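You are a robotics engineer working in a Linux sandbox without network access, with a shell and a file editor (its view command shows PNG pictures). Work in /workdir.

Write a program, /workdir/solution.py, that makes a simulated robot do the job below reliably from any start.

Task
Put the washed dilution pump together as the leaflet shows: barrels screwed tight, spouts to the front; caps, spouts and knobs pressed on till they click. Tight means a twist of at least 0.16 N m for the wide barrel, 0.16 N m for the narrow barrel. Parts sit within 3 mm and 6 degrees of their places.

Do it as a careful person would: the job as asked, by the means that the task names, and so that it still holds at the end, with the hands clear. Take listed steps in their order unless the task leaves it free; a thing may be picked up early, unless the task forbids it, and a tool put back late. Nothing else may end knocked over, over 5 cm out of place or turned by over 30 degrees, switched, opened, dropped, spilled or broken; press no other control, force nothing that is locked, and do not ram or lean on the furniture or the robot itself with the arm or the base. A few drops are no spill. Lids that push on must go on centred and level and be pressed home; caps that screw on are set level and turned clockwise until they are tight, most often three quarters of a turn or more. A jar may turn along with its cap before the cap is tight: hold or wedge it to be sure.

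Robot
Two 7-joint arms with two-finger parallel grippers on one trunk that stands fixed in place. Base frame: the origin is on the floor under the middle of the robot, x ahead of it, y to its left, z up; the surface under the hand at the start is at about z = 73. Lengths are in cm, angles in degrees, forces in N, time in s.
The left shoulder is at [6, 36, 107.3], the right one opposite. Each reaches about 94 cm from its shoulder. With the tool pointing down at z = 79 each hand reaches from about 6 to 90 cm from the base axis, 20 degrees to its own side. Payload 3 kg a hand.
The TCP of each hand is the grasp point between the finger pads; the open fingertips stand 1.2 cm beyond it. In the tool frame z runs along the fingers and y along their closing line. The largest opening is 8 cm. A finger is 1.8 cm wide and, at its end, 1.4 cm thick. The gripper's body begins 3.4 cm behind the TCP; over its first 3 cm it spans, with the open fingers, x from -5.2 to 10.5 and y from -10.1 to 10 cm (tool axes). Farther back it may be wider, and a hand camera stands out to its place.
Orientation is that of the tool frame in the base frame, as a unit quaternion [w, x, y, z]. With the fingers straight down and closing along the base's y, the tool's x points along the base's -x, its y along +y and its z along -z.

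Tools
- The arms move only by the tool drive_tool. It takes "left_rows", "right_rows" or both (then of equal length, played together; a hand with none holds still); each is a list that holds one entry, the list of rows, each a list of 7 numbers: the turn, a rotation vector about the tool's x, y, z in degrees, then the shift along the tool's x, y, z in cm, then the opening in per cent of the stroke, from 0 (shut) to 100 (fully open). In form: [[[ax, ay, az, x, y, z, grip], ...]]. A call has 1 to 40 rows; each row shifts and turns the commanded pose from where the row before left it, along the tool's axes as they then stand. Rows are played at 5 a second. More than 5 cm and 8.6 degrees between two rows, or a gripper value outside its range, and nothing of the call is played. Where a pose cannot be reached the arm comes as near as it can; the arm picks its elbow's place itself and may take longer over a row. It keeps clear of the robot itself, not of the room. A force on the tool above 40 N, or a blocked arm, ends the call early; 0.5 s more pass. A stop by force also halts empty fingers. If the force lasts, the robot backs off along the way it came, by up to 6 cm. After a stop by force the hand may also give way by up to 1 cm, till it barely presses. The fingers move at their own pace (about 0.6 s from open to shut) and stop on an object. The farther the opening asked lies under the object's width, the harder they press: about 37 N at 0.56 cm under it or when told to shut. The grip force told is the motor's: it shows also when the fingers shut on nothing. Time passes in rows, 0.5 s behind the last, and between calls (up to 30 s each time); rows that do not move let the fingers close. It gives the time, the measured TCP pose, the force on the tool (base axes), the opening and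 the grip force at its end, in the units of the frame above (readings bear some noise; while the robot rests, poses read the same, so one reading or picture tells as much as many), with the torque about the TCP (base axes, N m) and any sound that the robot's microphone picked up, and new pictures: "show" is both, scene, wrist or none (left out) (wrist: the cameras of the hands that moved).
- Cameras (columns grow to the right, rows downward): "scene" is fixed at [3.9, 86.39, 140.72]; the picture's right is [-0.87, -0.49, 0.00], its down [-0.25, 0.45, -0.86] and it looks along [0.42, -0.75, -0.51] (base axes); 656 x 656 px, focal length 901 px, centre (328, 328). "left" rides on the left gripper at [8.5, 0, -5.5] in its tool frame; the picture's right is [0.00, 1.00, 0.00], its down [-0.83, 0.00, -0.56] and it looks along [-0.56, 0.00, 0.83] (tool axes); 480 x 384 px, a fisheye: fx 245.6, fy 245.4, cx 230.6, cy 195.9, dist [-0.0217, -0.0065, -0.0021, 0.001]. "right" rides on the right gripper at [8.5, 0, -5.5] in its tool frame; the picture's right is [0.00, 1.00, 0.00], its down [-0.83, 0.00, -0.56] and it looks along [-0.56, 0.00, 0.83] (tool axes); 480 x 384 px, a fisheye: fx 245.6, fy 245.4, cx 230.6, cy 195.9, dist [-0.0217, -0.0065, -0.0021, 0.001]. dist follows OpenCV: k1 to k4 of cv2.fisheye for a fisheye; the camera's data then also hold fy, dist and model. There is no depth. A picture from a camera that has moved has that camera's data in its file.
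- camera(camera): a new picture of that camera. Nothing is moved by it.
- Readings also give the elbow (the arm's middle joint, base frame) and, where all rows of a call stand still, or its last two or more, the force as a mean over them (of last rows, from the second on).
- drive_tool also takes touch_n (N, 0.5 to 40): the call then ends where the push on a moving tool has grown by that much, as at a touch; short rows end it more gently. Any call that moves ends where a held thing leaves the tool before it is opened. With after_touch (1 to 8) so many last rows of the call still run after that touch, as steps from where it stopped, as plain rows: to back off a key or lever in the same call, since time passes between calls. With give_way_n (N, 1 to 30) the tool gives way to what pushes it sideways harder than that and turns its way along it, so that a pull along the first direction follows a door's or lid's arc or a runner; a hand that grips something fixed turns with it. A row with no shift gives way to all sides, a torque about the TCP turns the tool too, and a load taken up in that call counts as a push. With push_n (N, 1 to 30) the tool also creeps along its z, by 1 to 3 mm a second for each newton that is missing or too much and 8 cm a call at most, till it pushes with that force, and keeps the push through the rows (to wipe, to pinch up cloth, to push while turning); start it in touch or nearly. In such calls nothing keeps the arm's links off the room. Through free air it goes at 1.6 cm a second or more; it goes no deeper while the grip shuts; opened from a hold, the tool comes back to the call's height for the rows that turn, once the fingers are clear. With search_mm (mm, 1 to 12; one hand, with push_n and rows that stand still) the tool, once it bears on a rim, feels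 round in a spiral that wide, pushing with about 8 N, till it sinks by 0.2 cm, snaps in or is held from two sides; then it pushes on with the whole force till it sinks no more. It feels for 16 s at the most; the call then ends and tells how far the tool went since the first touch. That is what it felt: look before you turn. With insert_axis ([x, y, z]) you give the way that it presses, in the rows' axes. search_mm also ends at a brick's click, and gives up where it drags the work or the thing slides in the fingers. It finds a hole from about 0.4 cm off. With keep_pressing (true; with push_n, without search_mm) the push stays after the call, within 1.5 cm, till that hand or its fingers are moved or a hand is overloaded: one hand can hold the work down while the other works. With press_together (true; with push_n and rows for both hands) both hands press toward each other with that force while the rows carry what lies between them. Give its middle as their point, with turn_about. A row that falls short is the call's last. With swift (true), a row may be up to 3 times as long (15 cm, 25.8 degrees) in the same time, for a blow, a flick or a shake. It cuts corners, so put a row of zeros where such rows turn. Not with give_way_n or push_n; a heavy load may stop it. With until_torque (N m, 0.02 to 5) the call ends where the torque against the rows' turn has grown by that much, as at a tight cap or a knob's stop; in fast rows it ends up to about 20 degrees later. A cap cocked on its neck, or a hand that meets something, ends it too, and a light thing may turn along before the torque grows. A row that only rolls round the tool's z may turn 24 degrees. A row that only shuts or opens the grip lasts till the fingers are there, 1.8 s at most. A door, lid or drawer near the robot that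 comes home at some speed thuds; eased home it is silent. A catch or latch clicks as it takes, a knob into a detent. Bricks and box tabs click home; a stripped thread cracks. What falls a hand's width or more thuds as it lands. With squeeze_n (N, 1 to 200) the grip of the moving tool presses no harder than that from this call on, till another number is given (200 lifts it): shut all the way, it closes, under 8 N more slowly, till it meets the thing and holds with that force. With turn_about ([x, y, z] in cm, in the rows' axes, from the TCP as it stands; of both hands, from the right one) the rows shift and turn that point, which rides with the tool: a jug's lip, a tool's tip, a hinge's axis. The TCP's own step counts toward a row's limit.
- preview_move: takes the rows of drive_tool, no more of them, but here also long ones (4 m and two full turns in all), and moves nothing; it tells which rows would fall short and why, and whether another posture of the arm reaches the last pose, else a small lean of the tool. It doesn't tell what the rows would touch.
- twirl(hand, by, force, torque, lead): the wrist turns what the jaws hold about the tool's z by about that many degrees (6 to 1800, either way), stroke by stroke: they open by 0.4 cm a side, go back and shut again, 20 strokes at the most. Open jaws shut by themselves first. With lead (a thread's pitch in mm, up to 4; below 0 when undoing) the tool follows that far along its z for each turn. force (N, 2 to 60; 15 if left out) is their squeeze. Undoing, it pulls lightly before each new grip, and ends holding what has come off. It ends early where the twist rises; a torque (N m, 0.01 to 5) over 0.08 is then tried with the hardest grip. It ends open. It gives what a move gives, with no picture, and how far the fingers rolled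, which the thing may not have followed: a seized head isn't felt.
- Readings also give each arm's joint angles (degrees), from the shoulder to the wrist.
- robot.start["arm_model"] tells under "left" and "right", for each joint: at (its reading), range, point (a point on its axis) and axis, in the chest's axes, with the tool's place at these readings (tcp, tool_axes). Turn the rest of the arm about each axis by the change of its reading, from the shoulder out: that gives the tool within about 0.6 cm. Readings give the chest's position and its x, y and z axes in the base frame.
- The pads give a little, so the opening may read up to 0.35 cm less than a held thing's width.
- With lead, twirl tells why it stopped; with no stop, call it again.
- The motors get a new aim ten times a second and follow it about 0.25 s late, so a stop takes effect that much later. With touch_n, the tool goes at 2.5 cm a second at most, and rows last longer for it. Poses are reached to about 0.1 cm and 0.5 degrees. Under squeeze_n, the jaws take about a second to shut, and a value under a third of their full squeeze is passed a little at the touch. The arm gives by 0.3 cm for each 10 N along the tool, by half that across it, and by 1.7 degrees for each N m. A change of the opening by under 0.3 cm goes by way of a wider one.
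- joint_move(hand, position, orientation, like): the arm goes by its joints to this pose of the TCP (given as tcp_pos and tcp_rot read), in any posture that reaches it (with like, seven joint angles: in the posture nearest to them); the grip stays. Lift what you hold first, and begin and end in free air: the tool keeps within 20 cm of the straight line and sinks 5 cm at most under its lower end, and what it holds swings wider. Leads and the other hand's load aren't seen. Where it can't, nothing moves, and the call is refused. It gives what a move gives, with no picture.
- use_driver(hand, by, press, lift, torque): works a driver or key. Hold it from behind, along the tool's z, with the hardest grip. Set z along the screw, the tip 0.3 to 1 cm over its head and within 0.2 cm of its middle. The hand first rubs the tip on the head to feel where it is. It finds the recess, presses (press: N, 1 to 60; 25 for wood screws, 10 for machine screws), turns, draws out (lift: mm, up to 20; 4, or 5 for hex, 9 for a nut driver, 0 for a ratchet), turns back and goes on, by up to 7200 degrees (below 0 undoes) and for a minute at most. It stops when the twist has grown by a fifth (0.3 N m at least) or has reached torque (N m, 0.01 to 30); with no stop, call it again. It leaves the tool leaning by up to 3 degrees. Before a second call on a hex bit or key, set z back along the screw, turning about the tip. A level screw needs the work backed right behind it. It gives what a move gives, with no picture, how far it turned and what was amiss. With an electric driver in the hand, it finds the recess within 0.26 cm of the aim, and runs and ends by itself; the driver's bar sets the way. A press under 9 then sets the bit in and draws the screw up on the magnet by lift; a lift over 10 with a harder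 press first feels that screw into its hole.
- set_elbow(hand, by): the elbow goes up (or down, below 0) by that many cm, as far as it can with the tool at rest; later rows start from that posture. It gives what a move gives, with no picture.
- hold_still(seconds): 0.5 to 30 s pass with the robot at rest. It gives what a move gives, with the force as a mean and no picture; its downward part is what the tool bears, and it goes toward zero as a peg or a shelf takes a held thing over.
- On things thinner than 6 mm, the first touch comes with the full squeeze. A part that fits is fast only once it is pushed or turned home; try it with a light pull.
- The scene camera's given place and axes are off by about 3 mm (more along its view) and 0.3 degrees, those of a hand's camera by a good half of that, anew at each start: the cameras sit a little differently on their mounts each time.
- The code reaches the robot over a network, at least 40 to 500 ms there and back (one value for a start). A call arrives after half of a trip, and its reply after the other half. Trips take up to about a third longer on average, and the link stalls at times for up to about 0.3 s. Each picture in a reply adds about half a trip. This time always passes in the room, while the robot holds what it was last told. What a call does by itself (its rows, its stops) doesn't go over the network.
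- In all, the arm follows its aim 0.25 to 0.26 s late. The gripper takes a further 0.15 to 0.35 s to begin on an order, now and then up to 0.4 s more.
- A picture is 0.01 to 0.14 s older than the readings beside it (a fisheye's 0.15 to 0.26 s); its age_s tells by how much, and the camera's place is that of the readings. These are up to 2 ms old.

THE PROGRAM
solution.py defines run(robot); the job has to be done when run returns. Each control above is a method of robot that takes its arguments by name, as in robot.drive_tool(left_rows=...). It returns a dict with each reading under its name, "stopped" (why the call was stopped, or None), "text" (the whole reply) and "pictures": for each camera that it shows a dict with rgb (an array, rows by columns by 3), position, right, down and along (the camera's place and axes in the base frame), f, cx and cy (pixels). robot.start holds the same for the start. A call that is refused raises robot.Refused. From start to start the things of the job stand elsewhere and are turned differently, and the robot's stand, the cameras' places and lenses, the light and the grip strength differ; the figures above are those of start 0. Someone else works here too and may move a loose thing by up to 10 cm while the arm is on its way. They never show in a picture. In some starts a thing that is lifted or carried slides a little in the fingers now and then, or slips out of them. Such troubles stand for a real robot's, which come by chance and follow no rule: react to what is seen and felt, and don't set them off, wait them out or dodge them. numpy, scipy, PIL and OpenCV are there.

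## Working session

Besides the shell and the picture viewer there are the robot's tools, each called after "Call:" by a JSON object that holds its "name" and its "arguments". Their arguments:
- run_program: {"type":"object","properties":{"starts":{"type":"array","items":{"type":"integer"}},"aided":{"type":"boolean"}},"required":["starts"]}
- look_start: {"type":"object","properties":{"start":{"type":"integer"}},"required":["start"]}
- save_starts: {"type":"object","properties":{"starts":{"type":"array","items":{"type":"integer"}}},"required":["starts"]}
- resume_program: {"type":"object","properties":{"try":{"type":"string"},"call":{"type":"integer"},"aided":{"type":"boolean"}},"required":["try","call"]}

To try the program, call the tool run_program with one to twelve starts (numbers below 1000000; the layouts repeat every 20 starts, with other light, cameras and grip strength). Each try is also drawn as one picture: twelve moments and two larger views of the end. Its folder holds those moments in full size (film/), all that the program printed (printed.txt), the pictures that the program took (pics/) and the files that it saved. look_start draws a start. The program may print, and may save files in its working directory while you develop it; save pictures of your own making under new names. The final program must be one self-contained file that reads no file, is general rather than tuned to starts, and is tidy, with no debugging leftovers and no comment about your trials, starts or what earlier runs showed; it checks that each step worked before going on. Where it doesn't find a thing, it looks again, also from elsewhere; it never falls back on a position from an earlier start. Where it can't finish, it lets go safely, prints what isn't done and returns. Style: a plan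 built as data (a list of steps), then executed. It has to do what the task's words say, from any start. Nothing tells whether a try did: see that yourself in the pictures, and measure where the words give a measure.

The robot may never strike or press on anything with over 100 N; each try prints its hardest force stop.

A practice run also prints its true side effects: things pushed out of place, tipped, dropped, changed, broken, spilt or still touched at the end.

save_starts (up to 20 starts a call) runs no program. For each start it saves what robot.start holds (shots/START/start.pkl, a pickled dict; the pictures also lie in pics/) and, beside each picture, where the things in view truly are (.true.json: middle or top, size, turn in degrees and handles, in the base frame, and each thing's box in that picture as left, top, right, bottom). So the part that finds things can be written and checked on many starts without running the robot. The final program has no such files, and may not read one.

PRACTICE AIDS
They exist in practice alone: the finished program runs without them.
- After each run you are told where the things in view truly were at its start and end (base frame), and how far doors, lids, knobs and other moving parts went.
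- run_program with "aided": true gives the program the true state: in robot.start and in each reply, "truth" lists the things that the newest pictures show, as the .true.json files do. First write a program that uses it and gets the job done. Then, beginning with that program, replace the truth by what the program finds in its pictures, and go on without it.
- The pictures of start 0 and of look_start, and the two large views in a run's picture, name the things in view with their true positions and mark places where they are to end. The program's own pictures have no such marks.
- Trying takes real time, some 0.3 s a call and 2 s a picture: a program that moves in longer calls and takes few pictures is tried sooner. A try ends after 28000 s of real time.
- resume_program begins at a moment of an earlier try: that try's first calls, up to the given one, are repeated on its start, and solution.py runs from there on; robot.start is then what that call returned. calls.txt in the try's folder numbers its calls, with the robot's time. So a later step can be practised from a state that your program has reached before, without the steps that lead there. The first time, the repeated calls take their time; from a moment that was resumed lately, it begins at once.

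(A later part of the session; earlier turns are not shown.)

```bash
cd /workdir && cat src/a_geometry.py src/b_shapes.py src/c_vision.py
```

```text
import functools
import itertools
import re
from dataclasses import dataclass, field

import cv2
import numpy as np
from scipy import ndimage
from scipy.spatial import ConvexHull, cKDTree
from scipy.spatial.transform import Rotation


# ----------------------------------------------------------------------------- poses (4 x 4, cm, degrees)

X, Y, Z = np.eye(3)


def length(v):
    return np.linalg.norm(v, axis=-1)


def unit(v):
    v = np.asarray(v, float)
    return v / (length(v)[..., None] + 1e-12)


def turn(axis, degrees=1.0):
    vector = np.asarray(axis, float) * np.asarray(degrees, float)[..., None]
    return Rotation.from_rotvec(vector.reshape(-1, 3), degrees=True).as_matrix().reshape(vector.shape + (3,))


def turn_vector(rot):
    return Rotation.from_matrix(rot).as_rotvec(degrees=True)


def angle_between(a, b):
    return np.degrees(np.arccos(np.clip(np.sum(unit(a) * unit(b), -1), -1, 1)))


def swing(a, b):
    """The smallest rotation that takes direction a to direction b."""
    return turn(unit(np.cross(a, np.asarray(b) + (1e-7, 2e-7, 0))), angle_between(a, b))


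def bearing(degrees):
    radians = np.radians(degrees)
    return np.stack([np.cos(radians), np.sin(radians), 0 * radians], -1)


def heading(v):
    return np.degrees(np.arctan2(v[..., 1], v[..., 0]))


def wrap(degrees):
    return (degrees + 180) % 360 - 180


def pose_of(position=(0, 0, 0), rot=np.eye(3)):
    position = np.asarray(position, float)
    pose = np.zeros(np.broadcast_shapes(position.shape[:-1], rot.shape[:-2]) + (4, 4))
    pose[..., :3, :3], pose[..., :3, 3], pose[..., 3, 3] = rot, position, 1
    return pose


def inverse(pose):
    back = np.swapaxes(pose[..., :3, :3], -1, -2)
    return pose_of(-(back @ pose[..., :3, 3:])[..., 0], back)


def carry(pose, points):
    """Points moved by a pose, or by each of several poses."""
    points = np.asarray(points, float)
    origin = pose[..., :3, 3]
    return points @ np.swapaxes(pose[..., :3, :3], -1, -2) + (origin[..., None, :] if points.ndim > 1 else origin)


def shifted(pose, by):
    return pose_of(pose[..., :3, 3] + by, pose[..., :3, :3])


def turned(pose, rot, about):
    return pose_of(about + rot @ (pose[:3, 3] - about), rot @ pose[:3, :3])


def tilt_of(pose):
    return angle_between(pose[..., :3, 2], Z)


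def steps_between(a, b, pitch):
    """Middles of equal steps of about this pitch from a to b."""
    count = max(1, round(abs(b - a) / pitch))
    return a + (np.arange(count) + 0.5) / count * (b - a)


def grid(*axes):
    return np.stack(np.meshgrid(*axes, indexing="ij"), -1).reshape(-1, len(axes))


def ramp(value, low, high):
    return np.clip((value - low) / (high - low), 0, 1)


# ----------------------------------------------------------------------------- shapes

def slab(start, step, low, high):
    """Where the lines start + t * step enter and leave low..high."""
    step = np.where(np.abs(step) < 1e-9, 1e-9, step)
    a, b = (low - start) / step, (high - start) / step
    return np.minimum(a, b), np.maximum(a, b)


def circle(radius, z, pitch):
    angle = steps_between(0, 2 * np.pi, min(pitch / radius, 0.5))
    c, s = np.cos(angle), np.sin(angle)
    return np.stack([radius * c, radius * s, z + 0 * c], 1), np.stack([-s, c, 0 * c], 1)


class Piece:
    """A simple body. It gives its edges as seen from an eye, where rays meet it, and its distance."""
    inset = 0.02

    def __init__(self, paint=None, at=None):
        self.paint = paint
        self.at = np.eye(4) if at is None else at
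        self.back = inverse(self.at)


class Round(Piece):
    """A turned body about z with a profile of (radius, z) corners."""

    def __init__(self, profile, paint=None, at=None, rims=True):
        super().__init__(paint, at)
        self.profile, self.rims = profile, rims
        self.bands = [(a, b) for a, b in zip(profile, profile[1:]) if b[1] > a[1]]
        self.radii, self.lows, self.highs = np.array(
            [(min(a[0], b[0]), a[1], b[1]) for a, b in self.bands]).T[:, :, None]

    def edges(self, eye, pitch):
        found = [circle(r, z, pitch) for r, z in self.profile] if self.rims else []
        for (r0, z0), (r1, z1) in self.bands:
            slope = (r1 - r0) / (z1 - z0)
            cosine = (r0 + slope * (eye[2] - z0)) / (np.hypot(*eye[:2]) + 1e-9)
            if abs(cosine) < 1:
                z = steps_between(z0, z1, pitch)[:, None]
                for side in (1, -1):
                    out = bearing(np.degrees(np.arctan2(eye[1], eye[0]) + side * np.arccos(cosine)))
                    found.append((out * (r0 + slope * (z - z0)) + z * Z, unit(out * slope + Z) + 0 * z))
        return found

    def meet(self, eye, rays):
        a = rays[:, 0] ** 2 + rays[:, 1] ** 2 + 1e-12
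        b = rays[:, :2] @ eye[:2]
        square = b * b - a * (eye[:2] @ eye[:2] - (self.radii - self.inset) ** 2)
        root = np.sqrt(np.maximum(square, 0))
        enter, leave = slab(eye[2], rays[:, 2], self.lows, self.highs)
        enter, leave = np.maximum(enter, (-b - root) / a), np.minimum(leave, (root - b) / a)
        return np.where((square > 0) & (enter < leave) & (leave > 0), enter, np.inf).min(0)

    def distance(self, points):
        radii = np.array([[max(a[0], b[0])] for a, b in self.bands])
        out = np.hypot(points[:, 0], points[:, 1]) - radii
        over = np.maximum(self.lows - points[:, 2], points[:, 2] - self.highs)
        return (np.hypot(np.maximum(out, 0), np.maximum(over, 0)) + np.minimum(np.maximum(out, over), 0)).min(0)

    def skin(self, pitch):
        levels = list(self.profile) + [(a[0], z) for a, b in self.bands for z in steps_between(a[1], b[1], pitch)]
        return np.concatenate([circle(r, z, pitch)[0] for r, z in levels])


class Box(Piece):
    def __init__(self, low, high, paint=None, at=None):
        super().__init__(paint, at)
        self.low, self.high = np.minimum(low, high), np.maximum(low, high)

    def edges(self, eye, pitch):
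        found = []
        for k in range(3):
            spans = list(zip(self.low, self.high))
            spans[k] = steps_between(*spans[k], pitch)
            points = grid(*spans)
            found.append((points, np.eye(3)[k] + 0 * points))
        return found

    def meet(self, eye, rays):
        enter, leave = slab(eye, rays, self.low + self.inset, self.high - self.inset)
        enter, leave = enter.max(1), leave.min(1)
        return np.where((enter < leave) & (leave > 0), enter, np.inf)

    def distance(self, points):
        out = np.maximum(self.low - points, points - self.high)
        return np.linalg.norm(np.maximum(out, 0), axis=1) + np.minimum(out.max(1), 0)

    def skin(self, pitch):
        points = grid(*[np.linspace(a, b, 2 + int((b - a) / pitch)) for a, b in zip(self.low, self.high)])
        return points[self.distance(points) > -1e-6]


class Ball(Piece):
    def __init__(self, radius):
        super().__init__(None, pose_of(radius * Z))
        self.radius = radius

    def edges(self, eye, pitch):
        near = self.radius ** 2 / np.linalg.norm(eye)
        points, tangents = circle(np.sqrt(self.radius ** 2 - near ** 2), near, pitch)
        facing = swing(Z, unit(eye))
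        return [(points @ facing.T, tangents @ facing.T)]

    def meet(self, eye, rays):
        b = rays @ eye
        square = b * b - eye @ eye + (self.radius - self.inset) ** 2
        return np.where(square > 0, -b - np.sqrt(np.abs(square)), np.inf)

    def distance(self, points):
        return np.linalg.norm(points, axis=1) - self.radius

    def skin(self, pitch):
        directions = grid(*[(-1, 0, 1)] * 3)
        return self.radius * unit(directions[directions.any(1)])


class Shape:
    """A rigid thing: solid pieces, and dark round holes (x, y, z, radius, facing)."""

    def __init__(self, pieces, holes=(), pitch=0.2):
        self.pieces, self.holes, self.pitch = list(pieces), holes, pitch
        self.skin = np.concatenate([carry(p.at, p.skin(0.7)) for p in self.pieces])
        self.hull = self.skin[ConvexHull(self.skin).vertices]
        self.middle, self.half = (self.skin.min(0) + self.skin.max(0)) / 2, np.ptp(self.skin, axis=0) / 2
        self.reach = length(self.skin - self.middle).max()
        self.height = self.skin[:, 2].max()

    def lowest(self, poses):
        return carry(poses, self.hull)[..., 2].min(-1)

    def gaps(self, poses, points, limit):
        """For each pose, how near the shape comes to the points; no more than the limit."""
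        result, middles = np.full(len(poses), float(limit)), carry(poses, self.middle)
        points = points[cKDTree(middles).query(points, distance_upper_bound=self.reach + limit)[0] < np.inf]
        for first in range(0, len(poses), 64):
            local = carry(inverse(poses[first:first + 64]), points)
            near = np.nonzero((np.abs(local - self.middle) < self.half + limit).all(-1))
            np.minimum.at(result, first + near[0], self.distance(local[near]))
        return result

    def meet(self, eye, rays):
        return np.min([p.meet(carry(p.back, eye), rays @ p.at[:3, :3]) for p in self.pieces], 0)

    def distance(self, points):
        return np.min([p.distance(carry(p.back, points)) for p in self.pieces], 0)

    def outline(self, eye, coarse=1.0):
        """Visible edge points, the direction across each edge, and the paint that lies in that direction."""
        pitch = self.pitch * coarse
        found = [(carry(p.at, points), tangents @ p.at[:3, :3].T, [p.paint or ""] * len(points))
                 for p in self.pieces for points, tangents in p.edges(carry(p.back, eye), pitch)]
        points, tangents, paints = (np.concatenate(column) for column in zip(*found))
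        paints = paints.astype("U6")
        across = unit(np.cross(tangents, points - eye))
        aside = 0.006 * np.linalg.norm(eye - points, axis=1, keepdims=True) * across
        ahead, behind = (np.isfinite(self.meet(eye, unit(points + s * aside - eye))) for s in (1, -1))
        across[behind & ~ahead] *= -1
        paints[ahead == behind] = ""
        for x, y, z, radius, facing in self.holes:
            if (eye[2] - z) * facing > 0.15 * np.linalg.norm(eye - (x, y, z)):
                rim, along = circle(radius, z, min(pitch / 2, radius / 3))
                inward = unit(np.cross(along, rim + (x, y, 0) - eye))
                inward *= -np.sign(np.sum(inward[:, :2] * rim[:, :2], 1))[:, None]
                points, across = np.vstack([points, rim + (x, y, 0)]), np.vstack([across, inward])
                paints = np.append(paints, ["dark"] * len(rim))
        seen = self.meet(eye, unit(points - eye)) > np.linalg.norm(points - eye, axis=1) - 0.04
        return points[seen], across[seen], paints[seen]


def rod(radius, low, high, paint=None, at=None, rims=True):
    return Round([(radius, low), (radius, high)], paint, at, rims)


def tube(radius, a, b):
    a, b = np.array(a, float), np.array(b, float)
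    return rod(radius, 0, np.linalg.norm(b - a), at=pose_of(a, swing(Z, unit(b - a))), rims=False)


def finger_pieces(opening, inset=0.0):
    pieces = []
    for side in (1, -1):
        face = side * opening / 2
        pieces.append(Box((-0.9, face + side * inset, -0.75), (0.9, face + side * 1.5, 1.15)))
        pieces.append(Box((-1.05, face + side * max(0.3, 5 * inset), -2.0), (1.05, face + side * 2.2, -0.6)))
        pieces.append(Box((-1.1, face + side * max(0.3, 5 * inset), -4.0), (1.1, face + side * 2.75, -2.0)))
    return pieces


@functools.lru_cache(maxsize=None)
def gripper_shape(opening):
    """What the hand hides from its own camera, in the tool frame."""
    return Shape([Box((-2.1, -10.2, -10.0), (2.1, 10.2, -3.3))] + finger_pieces(opening, 0.2))


@functools.lru_cache(maxsize=None)
def fingers_shape(opening):
    return Shape(finger_pieces(opening))


HAND = Shape([Box((-2.1, -10.2, -11), (2.1, 10.2, -3.4)), Box((-5.2, -1.8, -9), (3.1, 1.8, -4.5)),
              Box((6.4, -2, -9), (11, 2, -3.8)), Box((2, -0.6, -10.5), (8, 0.6, -5.5)),
              Box((-3, 0, -15.5), (3, 9, -11)), rod(4.6, -22, -9)])


def cage_shape(skirt, flange, paint):
    profile = [(skirt - 0.12, 0), (skirt, 0.15), (skirt, 1.2), (flange, 1.2), (flange, 1.5), (0.6, 1.5), (0.6, 2.7)]
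    return Shape([Round(profile, paint)], holes=[(0, 0, 2.7, 0.3, 1)], pitch=0.15)


def cap_shape(radius, paint):
    return Shape([rod(radius, 0, 1.3, paint)], holes=[(0, 0, 1.3, 0.5, 1)], pitch=radius / 10)


def barrel_shape(collar, radius, paint):
    return Shape([rod(collar, 0, 1.7, paint), rod(radius, 1.7, 8.5)], pitch=collar / 10)


def plunger_shape(radius):
    return Shape([rod(radius, 0, 0.9, rims=False), rod(radius, 0.9, 1.5, "white"),
                  Round([(0.45, 1.5), (0.45, 7.5), (0.29, 7.5), (0.29, 9.35)])], pitch=0.25)


def spout_shape():
    bends = [(0, 0, 3.0), (0, 0, 5.3), (0.3, 0, 6.0), (1, 0, 6.3), (3.25, 0, 6.3), (3.95, 0, 6.0), (4.25, 0, 5.3), (4.25, 0, 4.1)]
    return Shape([Round([(0.37, 0), (0.37, 1.15), (0.73, 1.15), (0.73, 3.0)], "dark")]
                 + [tube(0.25, a, b) for a, b in zip(bends, bends[1:])])


KNOB = Shape([Round([(0.75, 0), (0.75, 0.6), (1.05, 1.0), (1.05, 1.7), (0.85, 1.9)], "red")],
             holes=[(0, 0, 0, 0.32, -1)], pitch=0.15)
SPOUT = spout_shape()
BAR = Shape([Box((-7.5, -1.2, 0), (7.5, 1.2, 0.8))], holes=[(x, 0, 0.8, 0.38, 1) for x in (-4.5, 4.5)], pitch=0.4)
LEAFLET = Shape([Box((0, -21, 0), (0.2, 21, 29.7), "white", pose_of(0.5 * Z, turn(Y, 30)))], pitch=1.0)
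MAT = Shape([Box((-9, -15, 0), (9, 15, 0.8), "white")], pitch=0.8)
BASE = Shape([Box((-6.5, -10.9, 0), (6.5, 10.9, 1.4)), Box((-5.1, -8.5, 1.4), (5.1, 8.5, 5), "white"),
              rod(2.2, 5, 6.2, at=pose_of((1.7, 4.5, 0))), rod(1.3, 5, 6.2, at=pose_of((1.7, -4.5, 0)))],
             holes=[(1.7, 4.5, 6.2, 0.96, 1), (1.7, -4.5, 6.2, 0.66, 1), (-3.7, 4.5, 5, 0.45, 1), (-3.7, -4.5, 5, 0.45, 1)],
             pitch=0.4)


# ----------------------------------------------------------------------------- pictures

class Camera:
    """A hand camera's fisheye lens, and the correction of its mount that calibration finds."""

    def __init__(self, picture):
        self.focal = np.array([picture["f"], picture["fy"]], float)
        self.centre = np.array([picture["cx"], picture["cy"]], float)
        self.dist = picture["dist"]
        self.size = np.array(picture["rgb"].shape[1::-1])
        self.mount, self.correction = np.zeros(6), np.eye(4)

    def correct(self, mount):
        self.mount, self.correction = np.array(mount), pose_of(mount[:3], turn(mount[3:]))

    def bend(self, angle):
        k, square = self.dist, angle * angle
        return angle * (1 + square * (k[0] + square * (k[1] + square * (k[2] + square * k[3]))))

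    def project(self, local):
        radius = np.hypot(local[..., 0], local[..., 1]) + 1e-9
        scale = self.bend(np.arctan2(radius, local[..., 2])) / radius
        return local[..., :2] * scale[..., None] * self.focal + self.centre

    def unproject(self, pixels):
        flat = (pixels - self.centre) / self.focal
        angles = np.linspace(0, 1.5, 300)
        angle = np.interp(np.linalg.norm(flat, axis=-1), self.bend(angles), angles)[..., None]
        return np.concatenate([unit(flat) * np.sin(angle), np.cos(angle)], -1)


def sample(image, pixels):
    """Values of an image at pixel positions; nothing outside it."""
    flat = np.asarray(pixels, np.float32).reshape(-1, 2)
    padded = np.zeros((-(-max(len(flat), 1) // 1000) * 1000, 2), np.float32)
    padded[:len(flat)] = flat
    values = cv2.remap(image, padded.reshape(-1, 1000, 2), None, cv2.INTER_LINEAR)
    return values.reshape(len(padded), -1)[:len(flat)].reshape(pixels.shape[:-1] + image.shape[2:])


def blur(image, sigma):
    return cv2.GaussianBlur(image, (0, 0), sigma)


def gradients(image):
    return cv2.Scharr(image, -1, 1, 0) / 32, cv2.Scharr(image, -1, 0, 1) / 32


class View:
    """One picture, with the maps that are drawn from it."""
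    LENS_ANGLE = 1.02

    def __init__(self, camera, picture, tool, opening):
        self.camera, self.tool, self.opening = camera, tool, opening
        self.pixels = np.asarray(picture["rgb"], np.uint8)
        axes = np.array([picture["right"], picture["down"], picture["along"]], float).T
        self.told = pose_of(picture["position"], Rotation.from_matrix(axes).as_matrix())

    @property
    def pose(self):
        return self.told @ self.camera.correction

    @property
    def eye(self):
        return self.pose[:3, 3]

    def project(self, points):
        pose = self.pose
        return self.camera.project((points - pose[:3, 3]) @ pose[:3, :3])

    @property
    @functools.lru_cache(maxsize=14)
    def rgb(self):
        return blur(self.pixels.astype(np.float32), 0.6)

    def depth(self):
        """How far each square of four pixels sees before the robot's own hand is in the way."""
        width, height = self.camera.size
        local = self.camera.unproject(grid(np.arange(0.5, height, 2), np.arange(0.5, width, 2))[:, ::-1])
        to_tool = inverse(self.tool) @ self.pose
        far = gripper_shape(round(self.opening, 1)).meet(to_tool[:3, 3], local @ to_tool[:3, :3].T)
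        far = np.where(local[:, 2] > np.cos(self.LENS_ANGLE), np.minimum(far, 1e3), 0).astype(np.float32)
        return ndimage.minimum_filter(far.reshape(-1, (width + 1) // 2), 3, mode="constant")

    def sees(self, points, pixels=None):
        pixels = self.project(points) if pixels is None else pixels
        column, row = np.moveaxis(np.clip(np.rint(pixels), 0, self.camera.size - 1).astype(int) // 2, -1, 0)
        return length(points - self.eye) < self.depth[row, column]

    def paint(self, name):
        """How strongly each pixel shows this paint."""
        r, g, b = np.moveaxis(self.rgb, -1, 0)
        total = r + g + b + 20
        if name == "blue":
            return ramp((b - r) / total, 0.0, 0.2)
        if name == "orange":
            return ramp((r - b) / total, 0.14, 0.34) * ramp((g - b) / total, 0.04, 0.11)
        if name == "red":
            return ramp((r - g) / total, 0.1, 0.3) * ramp((g - b) / total, 0.15, 0.08)
        return np.log(total) * (1.0 if name == "white" else -1.0)

    @functools.lru_cache(maxsize=14)
    def edges(self):
        """Doubled-angle direction and strength, from 0 to 1, of the edge at each pixel."""
        gx, gy = np.array(gradients(self.rgb)) / (blur(self.rgb.mean(2), 2) + 15)[..., None]
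        xx, yy, xy = (gx * gx).mean(2), (gy * gy).mean(2), (gx * gy).mean(2)
        return np.dstack([xx - yy, 2 * xy, xx + yy]) / (xx + yy + 0.035 ** 2)[..., None]

    @functools.lru_cache(maxsize=40)
    def edge_field(self, name, sigma):
        """Edge directions: signed ones up a paint's slope or, with no paint, doubled angles of any edge."""
        if not name:
            return blur(self.edges()[..., :2], sigma)
        gx, gy = gradients(blur(self.paint(name), 1.0))
        return blur(np.dstack([gx, gy]) * (self.edges()[..., 2] / np.sqrt(gx * gx + gy * gy + 0.025 ** 2))[..., None], sigma)

    def trace(self, shape, pose, coarse=1.0):
        """The shape's outline in this picture: points, pixels, unit normals, pixels per cm across, paints."""
        points, across, paints = shape.outline(carry(inverse(pose), self.eye), coarse)
        points, across = carry(pose, points), across @ pose[:3, :3].T
        along = unit(np.cross(points - self.eye, across))
        pixels, beside, ahead = self.project(np.stack([points, points + 0.01 * across, points + 0.01 * along]))
        normals = unit(ahead - pixels)[:, ::-1] * (1, -1)
        scale = np.sum((beside - pixels) * normals, 1) / 0.01
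        return points, pixels, normals * np.sign(scale)[:, None], across * np.abs(scale)[:, None], paints

    def agreement(self, pixels, normals, paints, sigma):
        """For each outline pixel, from -1 to 1: is there such an edge in the picture?"""
        result = np.zeros(pixels.shape[:-1], np.float32)
        for name in set(paints):
            mine = paints == name
            nx, ny = normals[mine].T
            wanted = (nx, ny) if name else (nx * nx - ny * ny, 2 * nx * ny)
            found = sample(self.edge_field(name, sigma), pixels[..., mine, :])
            result[..., mine] = found[..., 0] * wanted[0] + found[..., 1] * wanted[1]
        return result

    def nearest_edges(self, pixels, normals, paints, window):
        """Offset along each normal to the best edge within about the window, and that edge's weight."""
        offsets = np.arange(-np.ceil(window) - 2, np.ceil(window) + 2.1, 0.5)
        line = pixels[:, None] + normals[:, None] * offsets[:, None]
        colour = sample(self.rgb, line)
        level = colour.mean((1, 2))[:, None] + 30
        strength = np.linalg.norm(np.gradient(colour, axis=1), axis=2) * 2 / level
        for name in set(paints) - {""}:
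            mine = paints == name
            slope = np.gradient(sample(self.paint(name), line[mine]), axis=1) * 2
            strength[mine] *= ramp(ndimage.maximum_filter1d(slope, 3, axis=1), 0.0, 0.08)
        left, middle, right = strength[:, :-2], strength[:, 1:-1], strength[:, 2:]
        liking = np.sqrt(middle) * np.exp(-0.5 * (offsets[1:-1] / window) ** 2)
        best = np.where((middle >= left) & (middle > right), liking, 0).argmax(1)
        left, middle, right = (a[np.arange(len(best)), best] for a in (left, middle, right))
        fine = np.clip(0.5 * (right - left) / np.maximum(2 * middle - left - right, 1e-6), -0.5, 0.5)
        return offsets[1:-1][best] + 0.5 * fine, middle ** 2 / (middle ** 2 + 0.08 ** 2)


# ----------------------------------------------------------------------------- fitting shapes to pictures

FREE = (2.0, 2.0, 2.0, 20.0, 20.0, 20.0)
LEVEL = (2.0, 2.0, 2.0, 0.01, 0.01, 20.0)
MOUNT_DOUBT = np.array([0.17, 0.17, 0.17, 0.17, 0.17, 0.17])


def fit(shape, pose, views, doubt=FREE, axes=np.eye(3), windows=(5, 4, 3, 2, 1.5, 1.5), calibrate=False):
    """Moves a pose onto the pictures' edges. doubt: its spread in cm and degrees along and about the axes."""
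    cameras = list({id(v.camera): v.camera for v in views}.values()) if calibrate else []
    stiffness = 1 / np.concatenate([doubt] + [MOUNT_DOUBT] * len(cameras)) ** 2
    moved = np.concatenate([np.zeros(6)] + [c.mount for c in cameras])
    for window in windows:
        middle = carry(pose, shape.middle)
        normal, pull = np.diag(stiffness), -stiffness * moved
        for view in views:
            traced = view.trace(shape, pose)
            points, pixels, normals, slope, paints = (a[view.sees(traced[0], traced[1])] for a in traced)
            if len(points) < 5:
                continue
            offset, weight = view.nearest_edges(pixels, normals, paints, window)
            weight *= 0.5 / (1 + (offset / (0.45 * window)) ** 2) ** 2
            rows = np.zeros((len(points), len(moved)))
            rows[:, :6] = np.hstack([slope @ axes, np.radians(np.cross(points - middle, slope) @ axes)])
            if calibrate:
                k, own = 6 + 6 * cameras.index(view.camera), view.pose[:3, :3]
                rows[:, k:k + 6] = -np.hstack([slope @ own, np.radians(np.cross(points - view.eye, slope) @ own)])
            normal, pull = normal + rows.T @ (rows * weight[:, None]), pull + rows.T @ (weight * offset)
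        step = np.linalg.solve(normal, pull)
        moved += step
        pose = shifted(turned(pose, turn(axes @ step[3:6], 1), middle), axes @ step[:3])
        for k, camera in enumerate(cameras):
            camera.correct(moved[6 + 6 * k:12 + 6 * k])
    return pose


def match(shape, pose, views):
    """How well the pictures bear a pose out: near 0 for nothing, 0.5 and more for a clear thing."""
    total = count = 0.0
    for view in views:
        points, pixels, normals, _, paints = view.trace(shape, pose)
        seen = view.sees(points, pixels)
        if seen.any():
            weight = np.where(paints[seen] == "", 0.6, 1.0) / len(points)
            total += view.agreement(pixels[seen], normals[seen], paints[seen], 0.7) @ weight
            count += weight.sum()
    return total / max(count, 0.3)
```

```bash
cd /workdir && cat src/d_finding.py src/e_parts.py
```

```text
# ----------------------------------------------------------------------------- finding things

class Sheet:
    """A level raster over part of the table, onto which pictures are laid as if seen from above."""

    def __init__(self, low, high, pitch=0.25):
        self.low, self.pitch = np.asarray(low, float)[:2], pitch
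        self.cells = np.ceil(np.asarray(high, float)[:2] - self.low).astype(int)

    def place(self, index):
        return self.low + (np.asarray(index) + 0.5) * self.pitch

    @property
    def places(self):
        return self.place(grid(*[np.arange(round(n / self.pitch)) for n in self.cells]))

    def lay(self, view, image, z, slant=1.7):
        """The image as it falls on the level z, and how much each cell of it is worth."""
        points = grid(*[a + 0.5 + np.arange(n) for a, n in zip(self.low, self.cells)], [z])
        pixels = view.project(points)
        worth = view.sees(points, pixels) * ramp(length(points - view.eye) / (view.eye[2] - z), slant, 1.2)
        fine = [cv2.resize(a.reshape(*self.cells, -1).astype(np.float32), None, fx=1 / self.pitch, fy=1 / self.pitch)
                for a in (pixels, worth)]
        return cv2.remap(image, fine[0], None, cv2.INTER_LINEAR, borderMode=cv2.BORDER_REPLICATE), fine[1]

    def blend(self, views, image_of, z, response=lambda laid: laid):
        total, weight = 0.0, 0.0
        for view in views:
            laid, worth = self.lay(view, image_of(view), z)
            total, weight = total + response(laid) * worth, weight + worth
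        return total, weight

    def peaks(self, score, apart, count):
        size = 2 * round(apart / self.pitch) + 1
        index = np.argwhere((score == cv2.dilate(score, np.ones((size, size), np.uint8))) & (score > 0))
        index = index[np.argsort(-score[tuple(index.T)])[:count]]
        return [(float(score[tuple(i)]), self.place(i)) for i in index]

    def rectangles(self, views, paint, size, z, count):
        """The likeliest poses of a rectangle of paint that lies on the level z."""
        total, weight = self.blend(views, lambda view: view.paint(paint), z, lambda laid: np.array(gradients(blur(laid, 1.3))))
        slope = total[::-1] / (weight + 0.3)
        slope /= np.sqrt(np.sum(slope ** 2, 0) + 0.03 ** 2)
        half = np.array([*size, 0]) / 2
        sides = [(side * half * out + t * along, -side * out) for out, along in ((X, Y), (Y, X)) for side in (1, -1)
                 for t in steps_between(-half @ along, half @ along, length(half) / 12)]
        pad = int(length(half) / self.pitch) + 2
        slope = np.pad(slope, ((0, 0), (pad, pad), (pad, pad)))
        found = []
        for angle in range(0, 180, 3):
            score = np.zeros(weight.shape, np.float32)
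            for point, inward in np.array(sides) @ turn(Z, angle).T:
                i, j = pad + np.rint(point[:2] / self.pitch).astype(int)
                for part, window in zip(inward, slope[:, i:i + score.shape[0], j:j + score.shape[1]]):
                    cv2.scaleAdd(window, part, score, score)
            found += [(s / len(sides), pose_of((*at, z), turn(Z, angle))) for s, at in self.peaks(score, 5, count)]
        return distinct(found, 5)[:count]

    def blobs(self, views, paint, radius, z, count):
        """The likeliest places of a round patch of paint, or of a glint, on the level z."""
        def patch(laid):
            sigma = radius / self.pitch
            return np.tanh(2.5 * (blur(laid, 0.55 * sigma) - blur(laid, 1.4 * sigma)))

        def glint(laid):
            soft = blur(laid, 1.0)
            xx, yy, xy = (cv2.Sobel(soft, -1, *order) / 4 for order in ((2, 0), (0, 2), (1, 1)))
            round_top = -(xx + yy) / 2 - np.hypot((xx - yy) / 2, xy)
            return cv2.dilate(np.tanh(25 * round_top.clip(0)), np.ones((3, 3), np.uint8))

        total, weight = self.blend(views, lambda view: view.paint("white" if paint == "glint" else paint), z,
                                   glint if paint == "glint" else patch)
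        return self.peaks(blur(total / (weight + 0.7), 0.8), max(radius, 0.75), count)


def distinct(found, apart):
    """Scored poses, best first, without those that lie close to a better one."""
    kept = []
    for score, pose in sorted(found, key=lambda item: -item[0]):
        if all(length(pose[:3, 3] - other[:3, 3]) > apart for _, other in kept):
            kept.append((score, pose))
    return kept


def best_views(views, point, count=5):
    return sorted((view for view in views if view.sees(point)), key=lambda view: length(view.eye - point))[:count]


def scan(shape, poses, shifts, views):
    """Slides each pose over the shifts and gives its best place, with how well the edges agree there."""
    found = []
    for pose in poses:
        middle, total, count = carry(pose, shape.middle), np.zeros(len(shifts)), 0.0
        for view in views:
            points, pixels, normals, slope, paints = view.trace(shape, pose, coarse=2.0)
            seen = view.sees(points, pixels)
            if seen.sum() > 4:
                offsets = (view.project(middle + shifts) - view.project(middle)).astype(np.float32)
                sigma = 1.0 if length(slope).mean() < 11 else 1.8
                weight = np.where(paints[seen] == "", 0.6, 1.0) / len(points)
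                total += view.agreement(pixels[seen].astype(np.float32) + offsets[:, None], normals[seen], paints[seen], sigma) @ weight
                count += weight.sum()
        found.append((total.max() / max(count, 0.3), shifted(pose, shifts[total.argmax()])))
    return sorted(found, key=lambda item: -item[0])


def shine(view, shape, pose):
    """From 0 to 1: does a ball there show a glint on a plain body?"""
    middle = carry(pose, shape.middle)
    disc = grid(*[np.linspace(-0.8, 0.8, 17)] * 2, [0])
    disc = disc[length(disc) < 0.81] @ swing(Z, unit(view.eye - middle)).T * shape.height / 2
    light = sample(view.paint("white"), view.project(middle + disc))
    return ramp(light.max() - np.percentile(light, 60), 0.1, 0.4)


def bright_sheet(poses, views):
    """For each pose of the leaflet, from -1 to 1: is it brighter just inside its outline than just outside?"""
    rim = np.array([(0, y, 0) for y in range(-20, 21, 4)] + [(0, y, z) for y in (-21, 21) for z in range(1, 29, 4)], float)
    inward = np.where(rim[:, 2:] == 0, Z, -np.sign(rim[:, 1:2]) * Y)
    total = count = 1e-6
    for view in views:
        points = [carry(poses @ LEAFLET.pieces[0].at, rim + side * inward) for side in (1.2, -1.2)]
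        pixels = [view.project(p) for p in points]
        inner, outer = (sample(blur(view.paint("white"), 1.5), p) for p in pixels)
        seen = view.sees(points[0], pixels[0]) & view.sees(points[1], pixels[1])
        total, count = total + np.sum(seen * np.tanh(2 * (inner - outer)), 1), count + seen.sum(1)
    return total / np.maximum(count, 60)


def hunt(kind, sheet, views, floor, lies, allowed, floor_at, clues=40):
    """Scored poses of a kind of part that rests, in one of the given ways, on about this floor within the sheet."""
    paint, radius, _ = kind.mark
    lifts = np.array([0, 0.4, 0.8, 1.3])
    across = np.linspace(-1, 1, 2 * int(4 * radius + 2) + 1) * (radius + 0.5)
    found = []
    for lie in lies:
        attitudes = kind.attitudes(lie)
        level = carry(kind.resting(attitudes[0], (floor + 0.4) * Z), kind.mark[2] * Z)[2]
        levels = (level, level + 1.4) if kind.shape is BAR else (level,)
        spots = [np.array([*place, z]) for z in levels for _, place in sheet.blobs(views, paint, radius, z, 150)]
        spots = [spot for spot in spots if allowed(spot)]
        if kind.shape is BAR:
            guesses = [[pose_of((a + b) / 2 - 1.2 * Z, turn(Z, heading(a - b)))] for a, b in itertools.combinations(spots, 2)
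                       if a[2] == b[2] and abs(length(a - b) - 9) < 0.5]
        else:
            guesses = [[kind.resting(rot, np.array([*spot[:2], floor_at(spot)])) for rot in attitudes]
                       for spot in spots[:max(4, clues // len(attitudes))]]
        for poses in guesses[:4 * clues]:
            near = best_views(views, carry(poses[0], kind.shape.middle), 4)
            found += scan(kind.shape, poses, grid(across, across, lifts), near)[:1]
    proven = []
    for _, pose in sorted(found, key=lambda item: -item[0])[:14 if kind.is_ball else 6]:
        near = best_views(views, carry(pose, kind.shape.middle))
        if near:
            pose = fit(kind.shape, pose, near, (0.3, 0.3, 0.3, 5, 5, 10), windows=(3, 2, 1.5))
            proven.append((kind.proof(pose, near), pose))
    return sorted(proven, key=lambda item: -item[0])


def open_ground(view, mats):
    """The pixels that show plain stretches of table or mat, and those of blue cloth: nothing stands before them."""
    light = view.rgb.mean(2)
    beyond_hand = cv2.resize(view.depth, light.shape[::-1], interpolation=cv2.INTER_NEAREST) > 100
    detail = length(view.rgb - blur(view.rgb, 2.0)) / (blur(light, 3.0) + 15)
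    labels, _ = ndimage.label(ndimage.binary_opening((blur(detail, 1.0) < 0.07) & beyond_hand, np.ones((3, 3))))
    size, light_of, mat_of, blue_of = (np.bincount(labels.ravel(), image.ravel()) for image in (
        np.ones_like(light), light, silhouette(view, mats), view.paint("blue")))
    dark = light_of < 2.0 * np.percentile(light[beyond_hand], 15) * size
    cloth = blue_of > np.maximum(0.8 * size, 900)
    ground = (size > 250) & (dark | (mat_of > 0.9 * size)) & ~cloth
    return [ndimage.binary_dilation(which[labels] & (labels > 0), iterations=2) for which in (ground, cloth)]


def silhouette(view, solids):
    """The pixels that known things cover."""
    mask = np.zeros(view.pixels.shape[:2], np.uint8)
    for shape, pose in solids:
        for piece in shape.pieces:
            points = carry(pose @ piece.at, piece.skin(1.0))
            if view.sees(points).any():
                cv2.fillConvexPoly(mask, cv2.convexHull(np.rint(view.project(points)).astype(np.int32)), 1)
    return cv2.dilate(mask, np.ones((7, 7), np.uint8)).astype(np.float32)


def carve(sheet, views, solids, mats, table):
    """How high unknown things stand over each cell: up to there, the views find no open ground behind it."""
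    votes = {}
    for view in views:
        known = silhouette(view, solids)
        ground, cloth = open_ground(view, mats)
        votes[view] = [np.float32((1 - known) * (1 - 4 * free) - 0.3 * known) for free in (ground, ground | cloth)]
    heights = evidence = best = np.float32(0)
    for z in np.concatenate([np.arange(0.5, 6, 0.5), np.arange(6, 30)]):
        for view in views:
            laid, worth = sheet.lay(view, votes[view][int(z > 2)], table + z, slant=4)
            evidence = evidence + laid * worth
        evidence = evidence - 0.7
        heights, best = np.where(evidence > best, z, heights), np.maximum(evidence, best)
    return table + heights


# ----------------------------------------------------------------------------- the parts

ROUND = tuple(range(0, 360, 15))
DOWN = np.diag([-1.0, 1.0, -1.0])
FROM_ABOVE = (0, 15, -15, 30, -30, 45, -45, 60, -60)
FROM_BELOW = (75, -75, 90, -90, 105, -105, 120, -120, 135, -135, 150, -150, 165, -165, 180)


@dataclass(eq=False)
class Grip:
    """A way to hold a part: the tool's pose in the part's frame, the width there, and the line that the pads meet."""
    tool: np.ndarray
    width: float
    line: np.ndarray
    cost: float

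    @property
    def opening(self):
        return min(self.width + 1.3, 7.8)


def grips(width, low, high, height, pitches=FROM_ABOVE, cost=0.0, sides=(0,), x=0.0):
    line = np.linspace((x, 0, low), (x, 0, high), 7)
    return [Grip(pose_of((x, 0, height), turn(Z, side) @ DOWN @ turn(Y, pitch)), width, line, cost + min(abs(pitch), 90) / 15)
            for side in sides for pitch in pitches]


@dataclass(eq=False)
class Kind:
    """What is known of a kind of part. Its frame stands on its foot, with z up as it sits in the pump."""
    name: str
    shape: Shape
    mark: tuple             # paint, radius and height of the patch by which it is spotted
    grips: list
    lies: tuple = ()        # rotation vectors of the ways it can come to rest, other than upright
    spins: tuple = ROUND    # turns about its z that make no difference to it

    @property
    def is_ball(self):
        return isinstance(self.shape.pieces[0], Ball)

    def resting(self, rot, place):
        """Its pose when it rests, turned so, with its patch over a place on the floor."""
        below = (rot @ (self.mark[2] * Z)) * (1, 1, 0) + (self.shape.skin @ rot[2]).min() * Z
        return pose_of(place - below, rot)

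    def attitudes(self, lie):
        rot = turn(lie)
        if self.spins == ROUND and abs(rot[2, 2]) > 0.999:
            return rot[None]
        return turn(Z, np.arange(0, 360, 30 if self.shape.reach < 3.5 else 12)) @ rot

    def squared(self, pose):
        """The same pose of a round part, spun so that its y axis is level."""
        if self.is_ball:
            return pose_of(carry(pose, self.shape.middle) - self.shape.middle)
        if self.spins != ROUND:
            return pose
        return pose_of(pose[:3, 3], turn(Z, heading(pose[:3, 2])) @ turn(Y, tilt_of(pose)))

    def topples_to(self, tilt):
        """The tilt at which it comes to rest when it is let go at this tilt."""
        heights = -self.shape.lowest(pose_of(rot=turn(Y, np.arange(0, 181, 2))) @ pose_of(-self.shape.skin.mean(0)))
        index = round(min(tilt, 180) / 2)
        while True:
            first = max(index - 2, 0)
            lowest = first + heights[first:index + 3].argmin()
            if lowest == index:
                return 2 * index
            index = lowest

    def proof(self, pose, views):
        """How well the pictures bear out that such a part is there."""
        score = match(self.shape, pose, views)
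        if self.is_ball:
            score += 0.5 * np.median([shine(view, self.shape, pose) for view in views]) - 0.35
        return score


def tipped(*degrees):
    return tuple(angle * Y for angle in degrees)


def ball_kind(name, radius):
    return Kind(name, Shape([Ball(radius)], pitch=radius / 6), ("glint", 0.3, 1.7 * radius),
                grips(2 * radius, radius, radius, radius + 0.45))


def cage_kind(paint, skirt, flange, lies):
    return Kind(f"{paint} cage", cage_shape(skirt, flange, paint), (paint, flange, 1.5),
                grips(1.2, 1.6, 2.7, 3.05) + grips(2 * flange, 1.2, 1.5, 1.35, FROM_ABOVE + FROM_BELOW, cost=3), lies)


def barrel_kind(name, paint, collar, radius):
    return Kind(name, barrel_shape(collar, radius, paint), (paint, min(collar, 2.0), 1.3),
                grips(2 * radius, 5.5, 8.5, 7.5) + grips(2 * collar, 0, 1.7, 0.85, FROM_BELOW), tipped(18, 92, 180))


def plunger_kind(name, radius, lying):
    return Kind(name, plunger_shape(radius), ("white", radius, 1.4),
                grips(0.9, 5.5, 7.5, 7.35, FROM_ABOVE + FROM_BELOW[:4]), tipped(18, lying))


def cap_kind(paint, radius):
    return Kind(f"{paint} cap", cap_shape(radius, paint), (paint, radius, 1.0),
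                grips(2 * radius, 0, 1.3, 1.3) + grips(2 * radius, 0, 1.3, 0.65, FROM_BELOW), tipped(18, 90, 180))


def spout_grips():
    """At the bend; else by the nut from the side, or on the level stretch with the hand rolled about it."""
    level = np.linspace((1.5, 0, 6.3), (2.7, 0, 6.3), 3)
    rolled = [Grip(pose_of((2.1, 0, 6.3), turn(X, roll) @ turn(Z, side) @ DOWN @ turn(Y, pitch)), 0.5, level, 6 + abs(roll) / 15)
              for side in (0, 180) for roll in (0, 20, -20, 35, -35, 50, -50) for pitch in (0, 20, -20)]
    return (grips(0.5, 4.2, 6.0, 5.9, FROM_ABOVE + (8, -8, 22, -22), sides=(0, 180), x=0.3) + rolled
            + grips(1.46, 1.15, 3.0, 2.7, (45, -45, 60, -60, 75, -75, 90, -90), cost=3, sides=(90, 270, 120, 240, 60, 300)))


LARGE_BALL, SMALL_BALL = ball_kind("large ball", 0.9), ball_kind("small ball", 0.6)
BLUE_CAGE = cage_kind("blue", 0.88, 1.55, tipped(18, 58, 128, 180))
ORANGE_CAGE = cage_kind("orange", 0.58, 1.05, tipped(68, 108, 180))
WIDE_BARREL = barrel_kind("wide barrel", "blue", 2.7, 2.42)
NARROW_BARREL = barrel_kind("narrow barrel", "orange", 1.8, 1.45)
WIDE_PLUNGER, NARROW_PLUNGER = plunger_kind("wide plunger", 2.0, 102), plunger_kind("narrow plunger", 1.15, 96)
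BLUE_CAP, ORANGE_CAP = cap_kind("blue", 2.7), cap_kind("orange", 1.8)
SPOUT_KIND = Kind("spout", SPOUT, ("dark", 0.75, 2.0), spout_grips(), (90 * X, -90 * X), spins=(0,))
BAR_KIND = Kind("handle bar", BAR, ("dark", 0.4, 0.8), grips(2.4, 0, 0.8, 1.0, FROM_ABOVE[:5]), spins=(0, 180))
KNOB_KIND = Kind("knob", KNOB, ("red", 1.0, 1.3), grips(2.1, 1.0, 1.7, 1.7, FROM_ABOVE + FROM_BELOW), tipped(83, 140, 180))


@dataclass(eq=False)
class Part:
    kind: Kind
    pose: np.ndarray = None         # None while it is held or lost
    last_seen: np.ndarray = None
    fitted: bool = False
    dropped: bool = False
    misses: list = field(default_factory=list)      # tool poses from which it was not got

    @property
    def middle(self):
        return carry(self.pose, self.kind.shape.middle)
```

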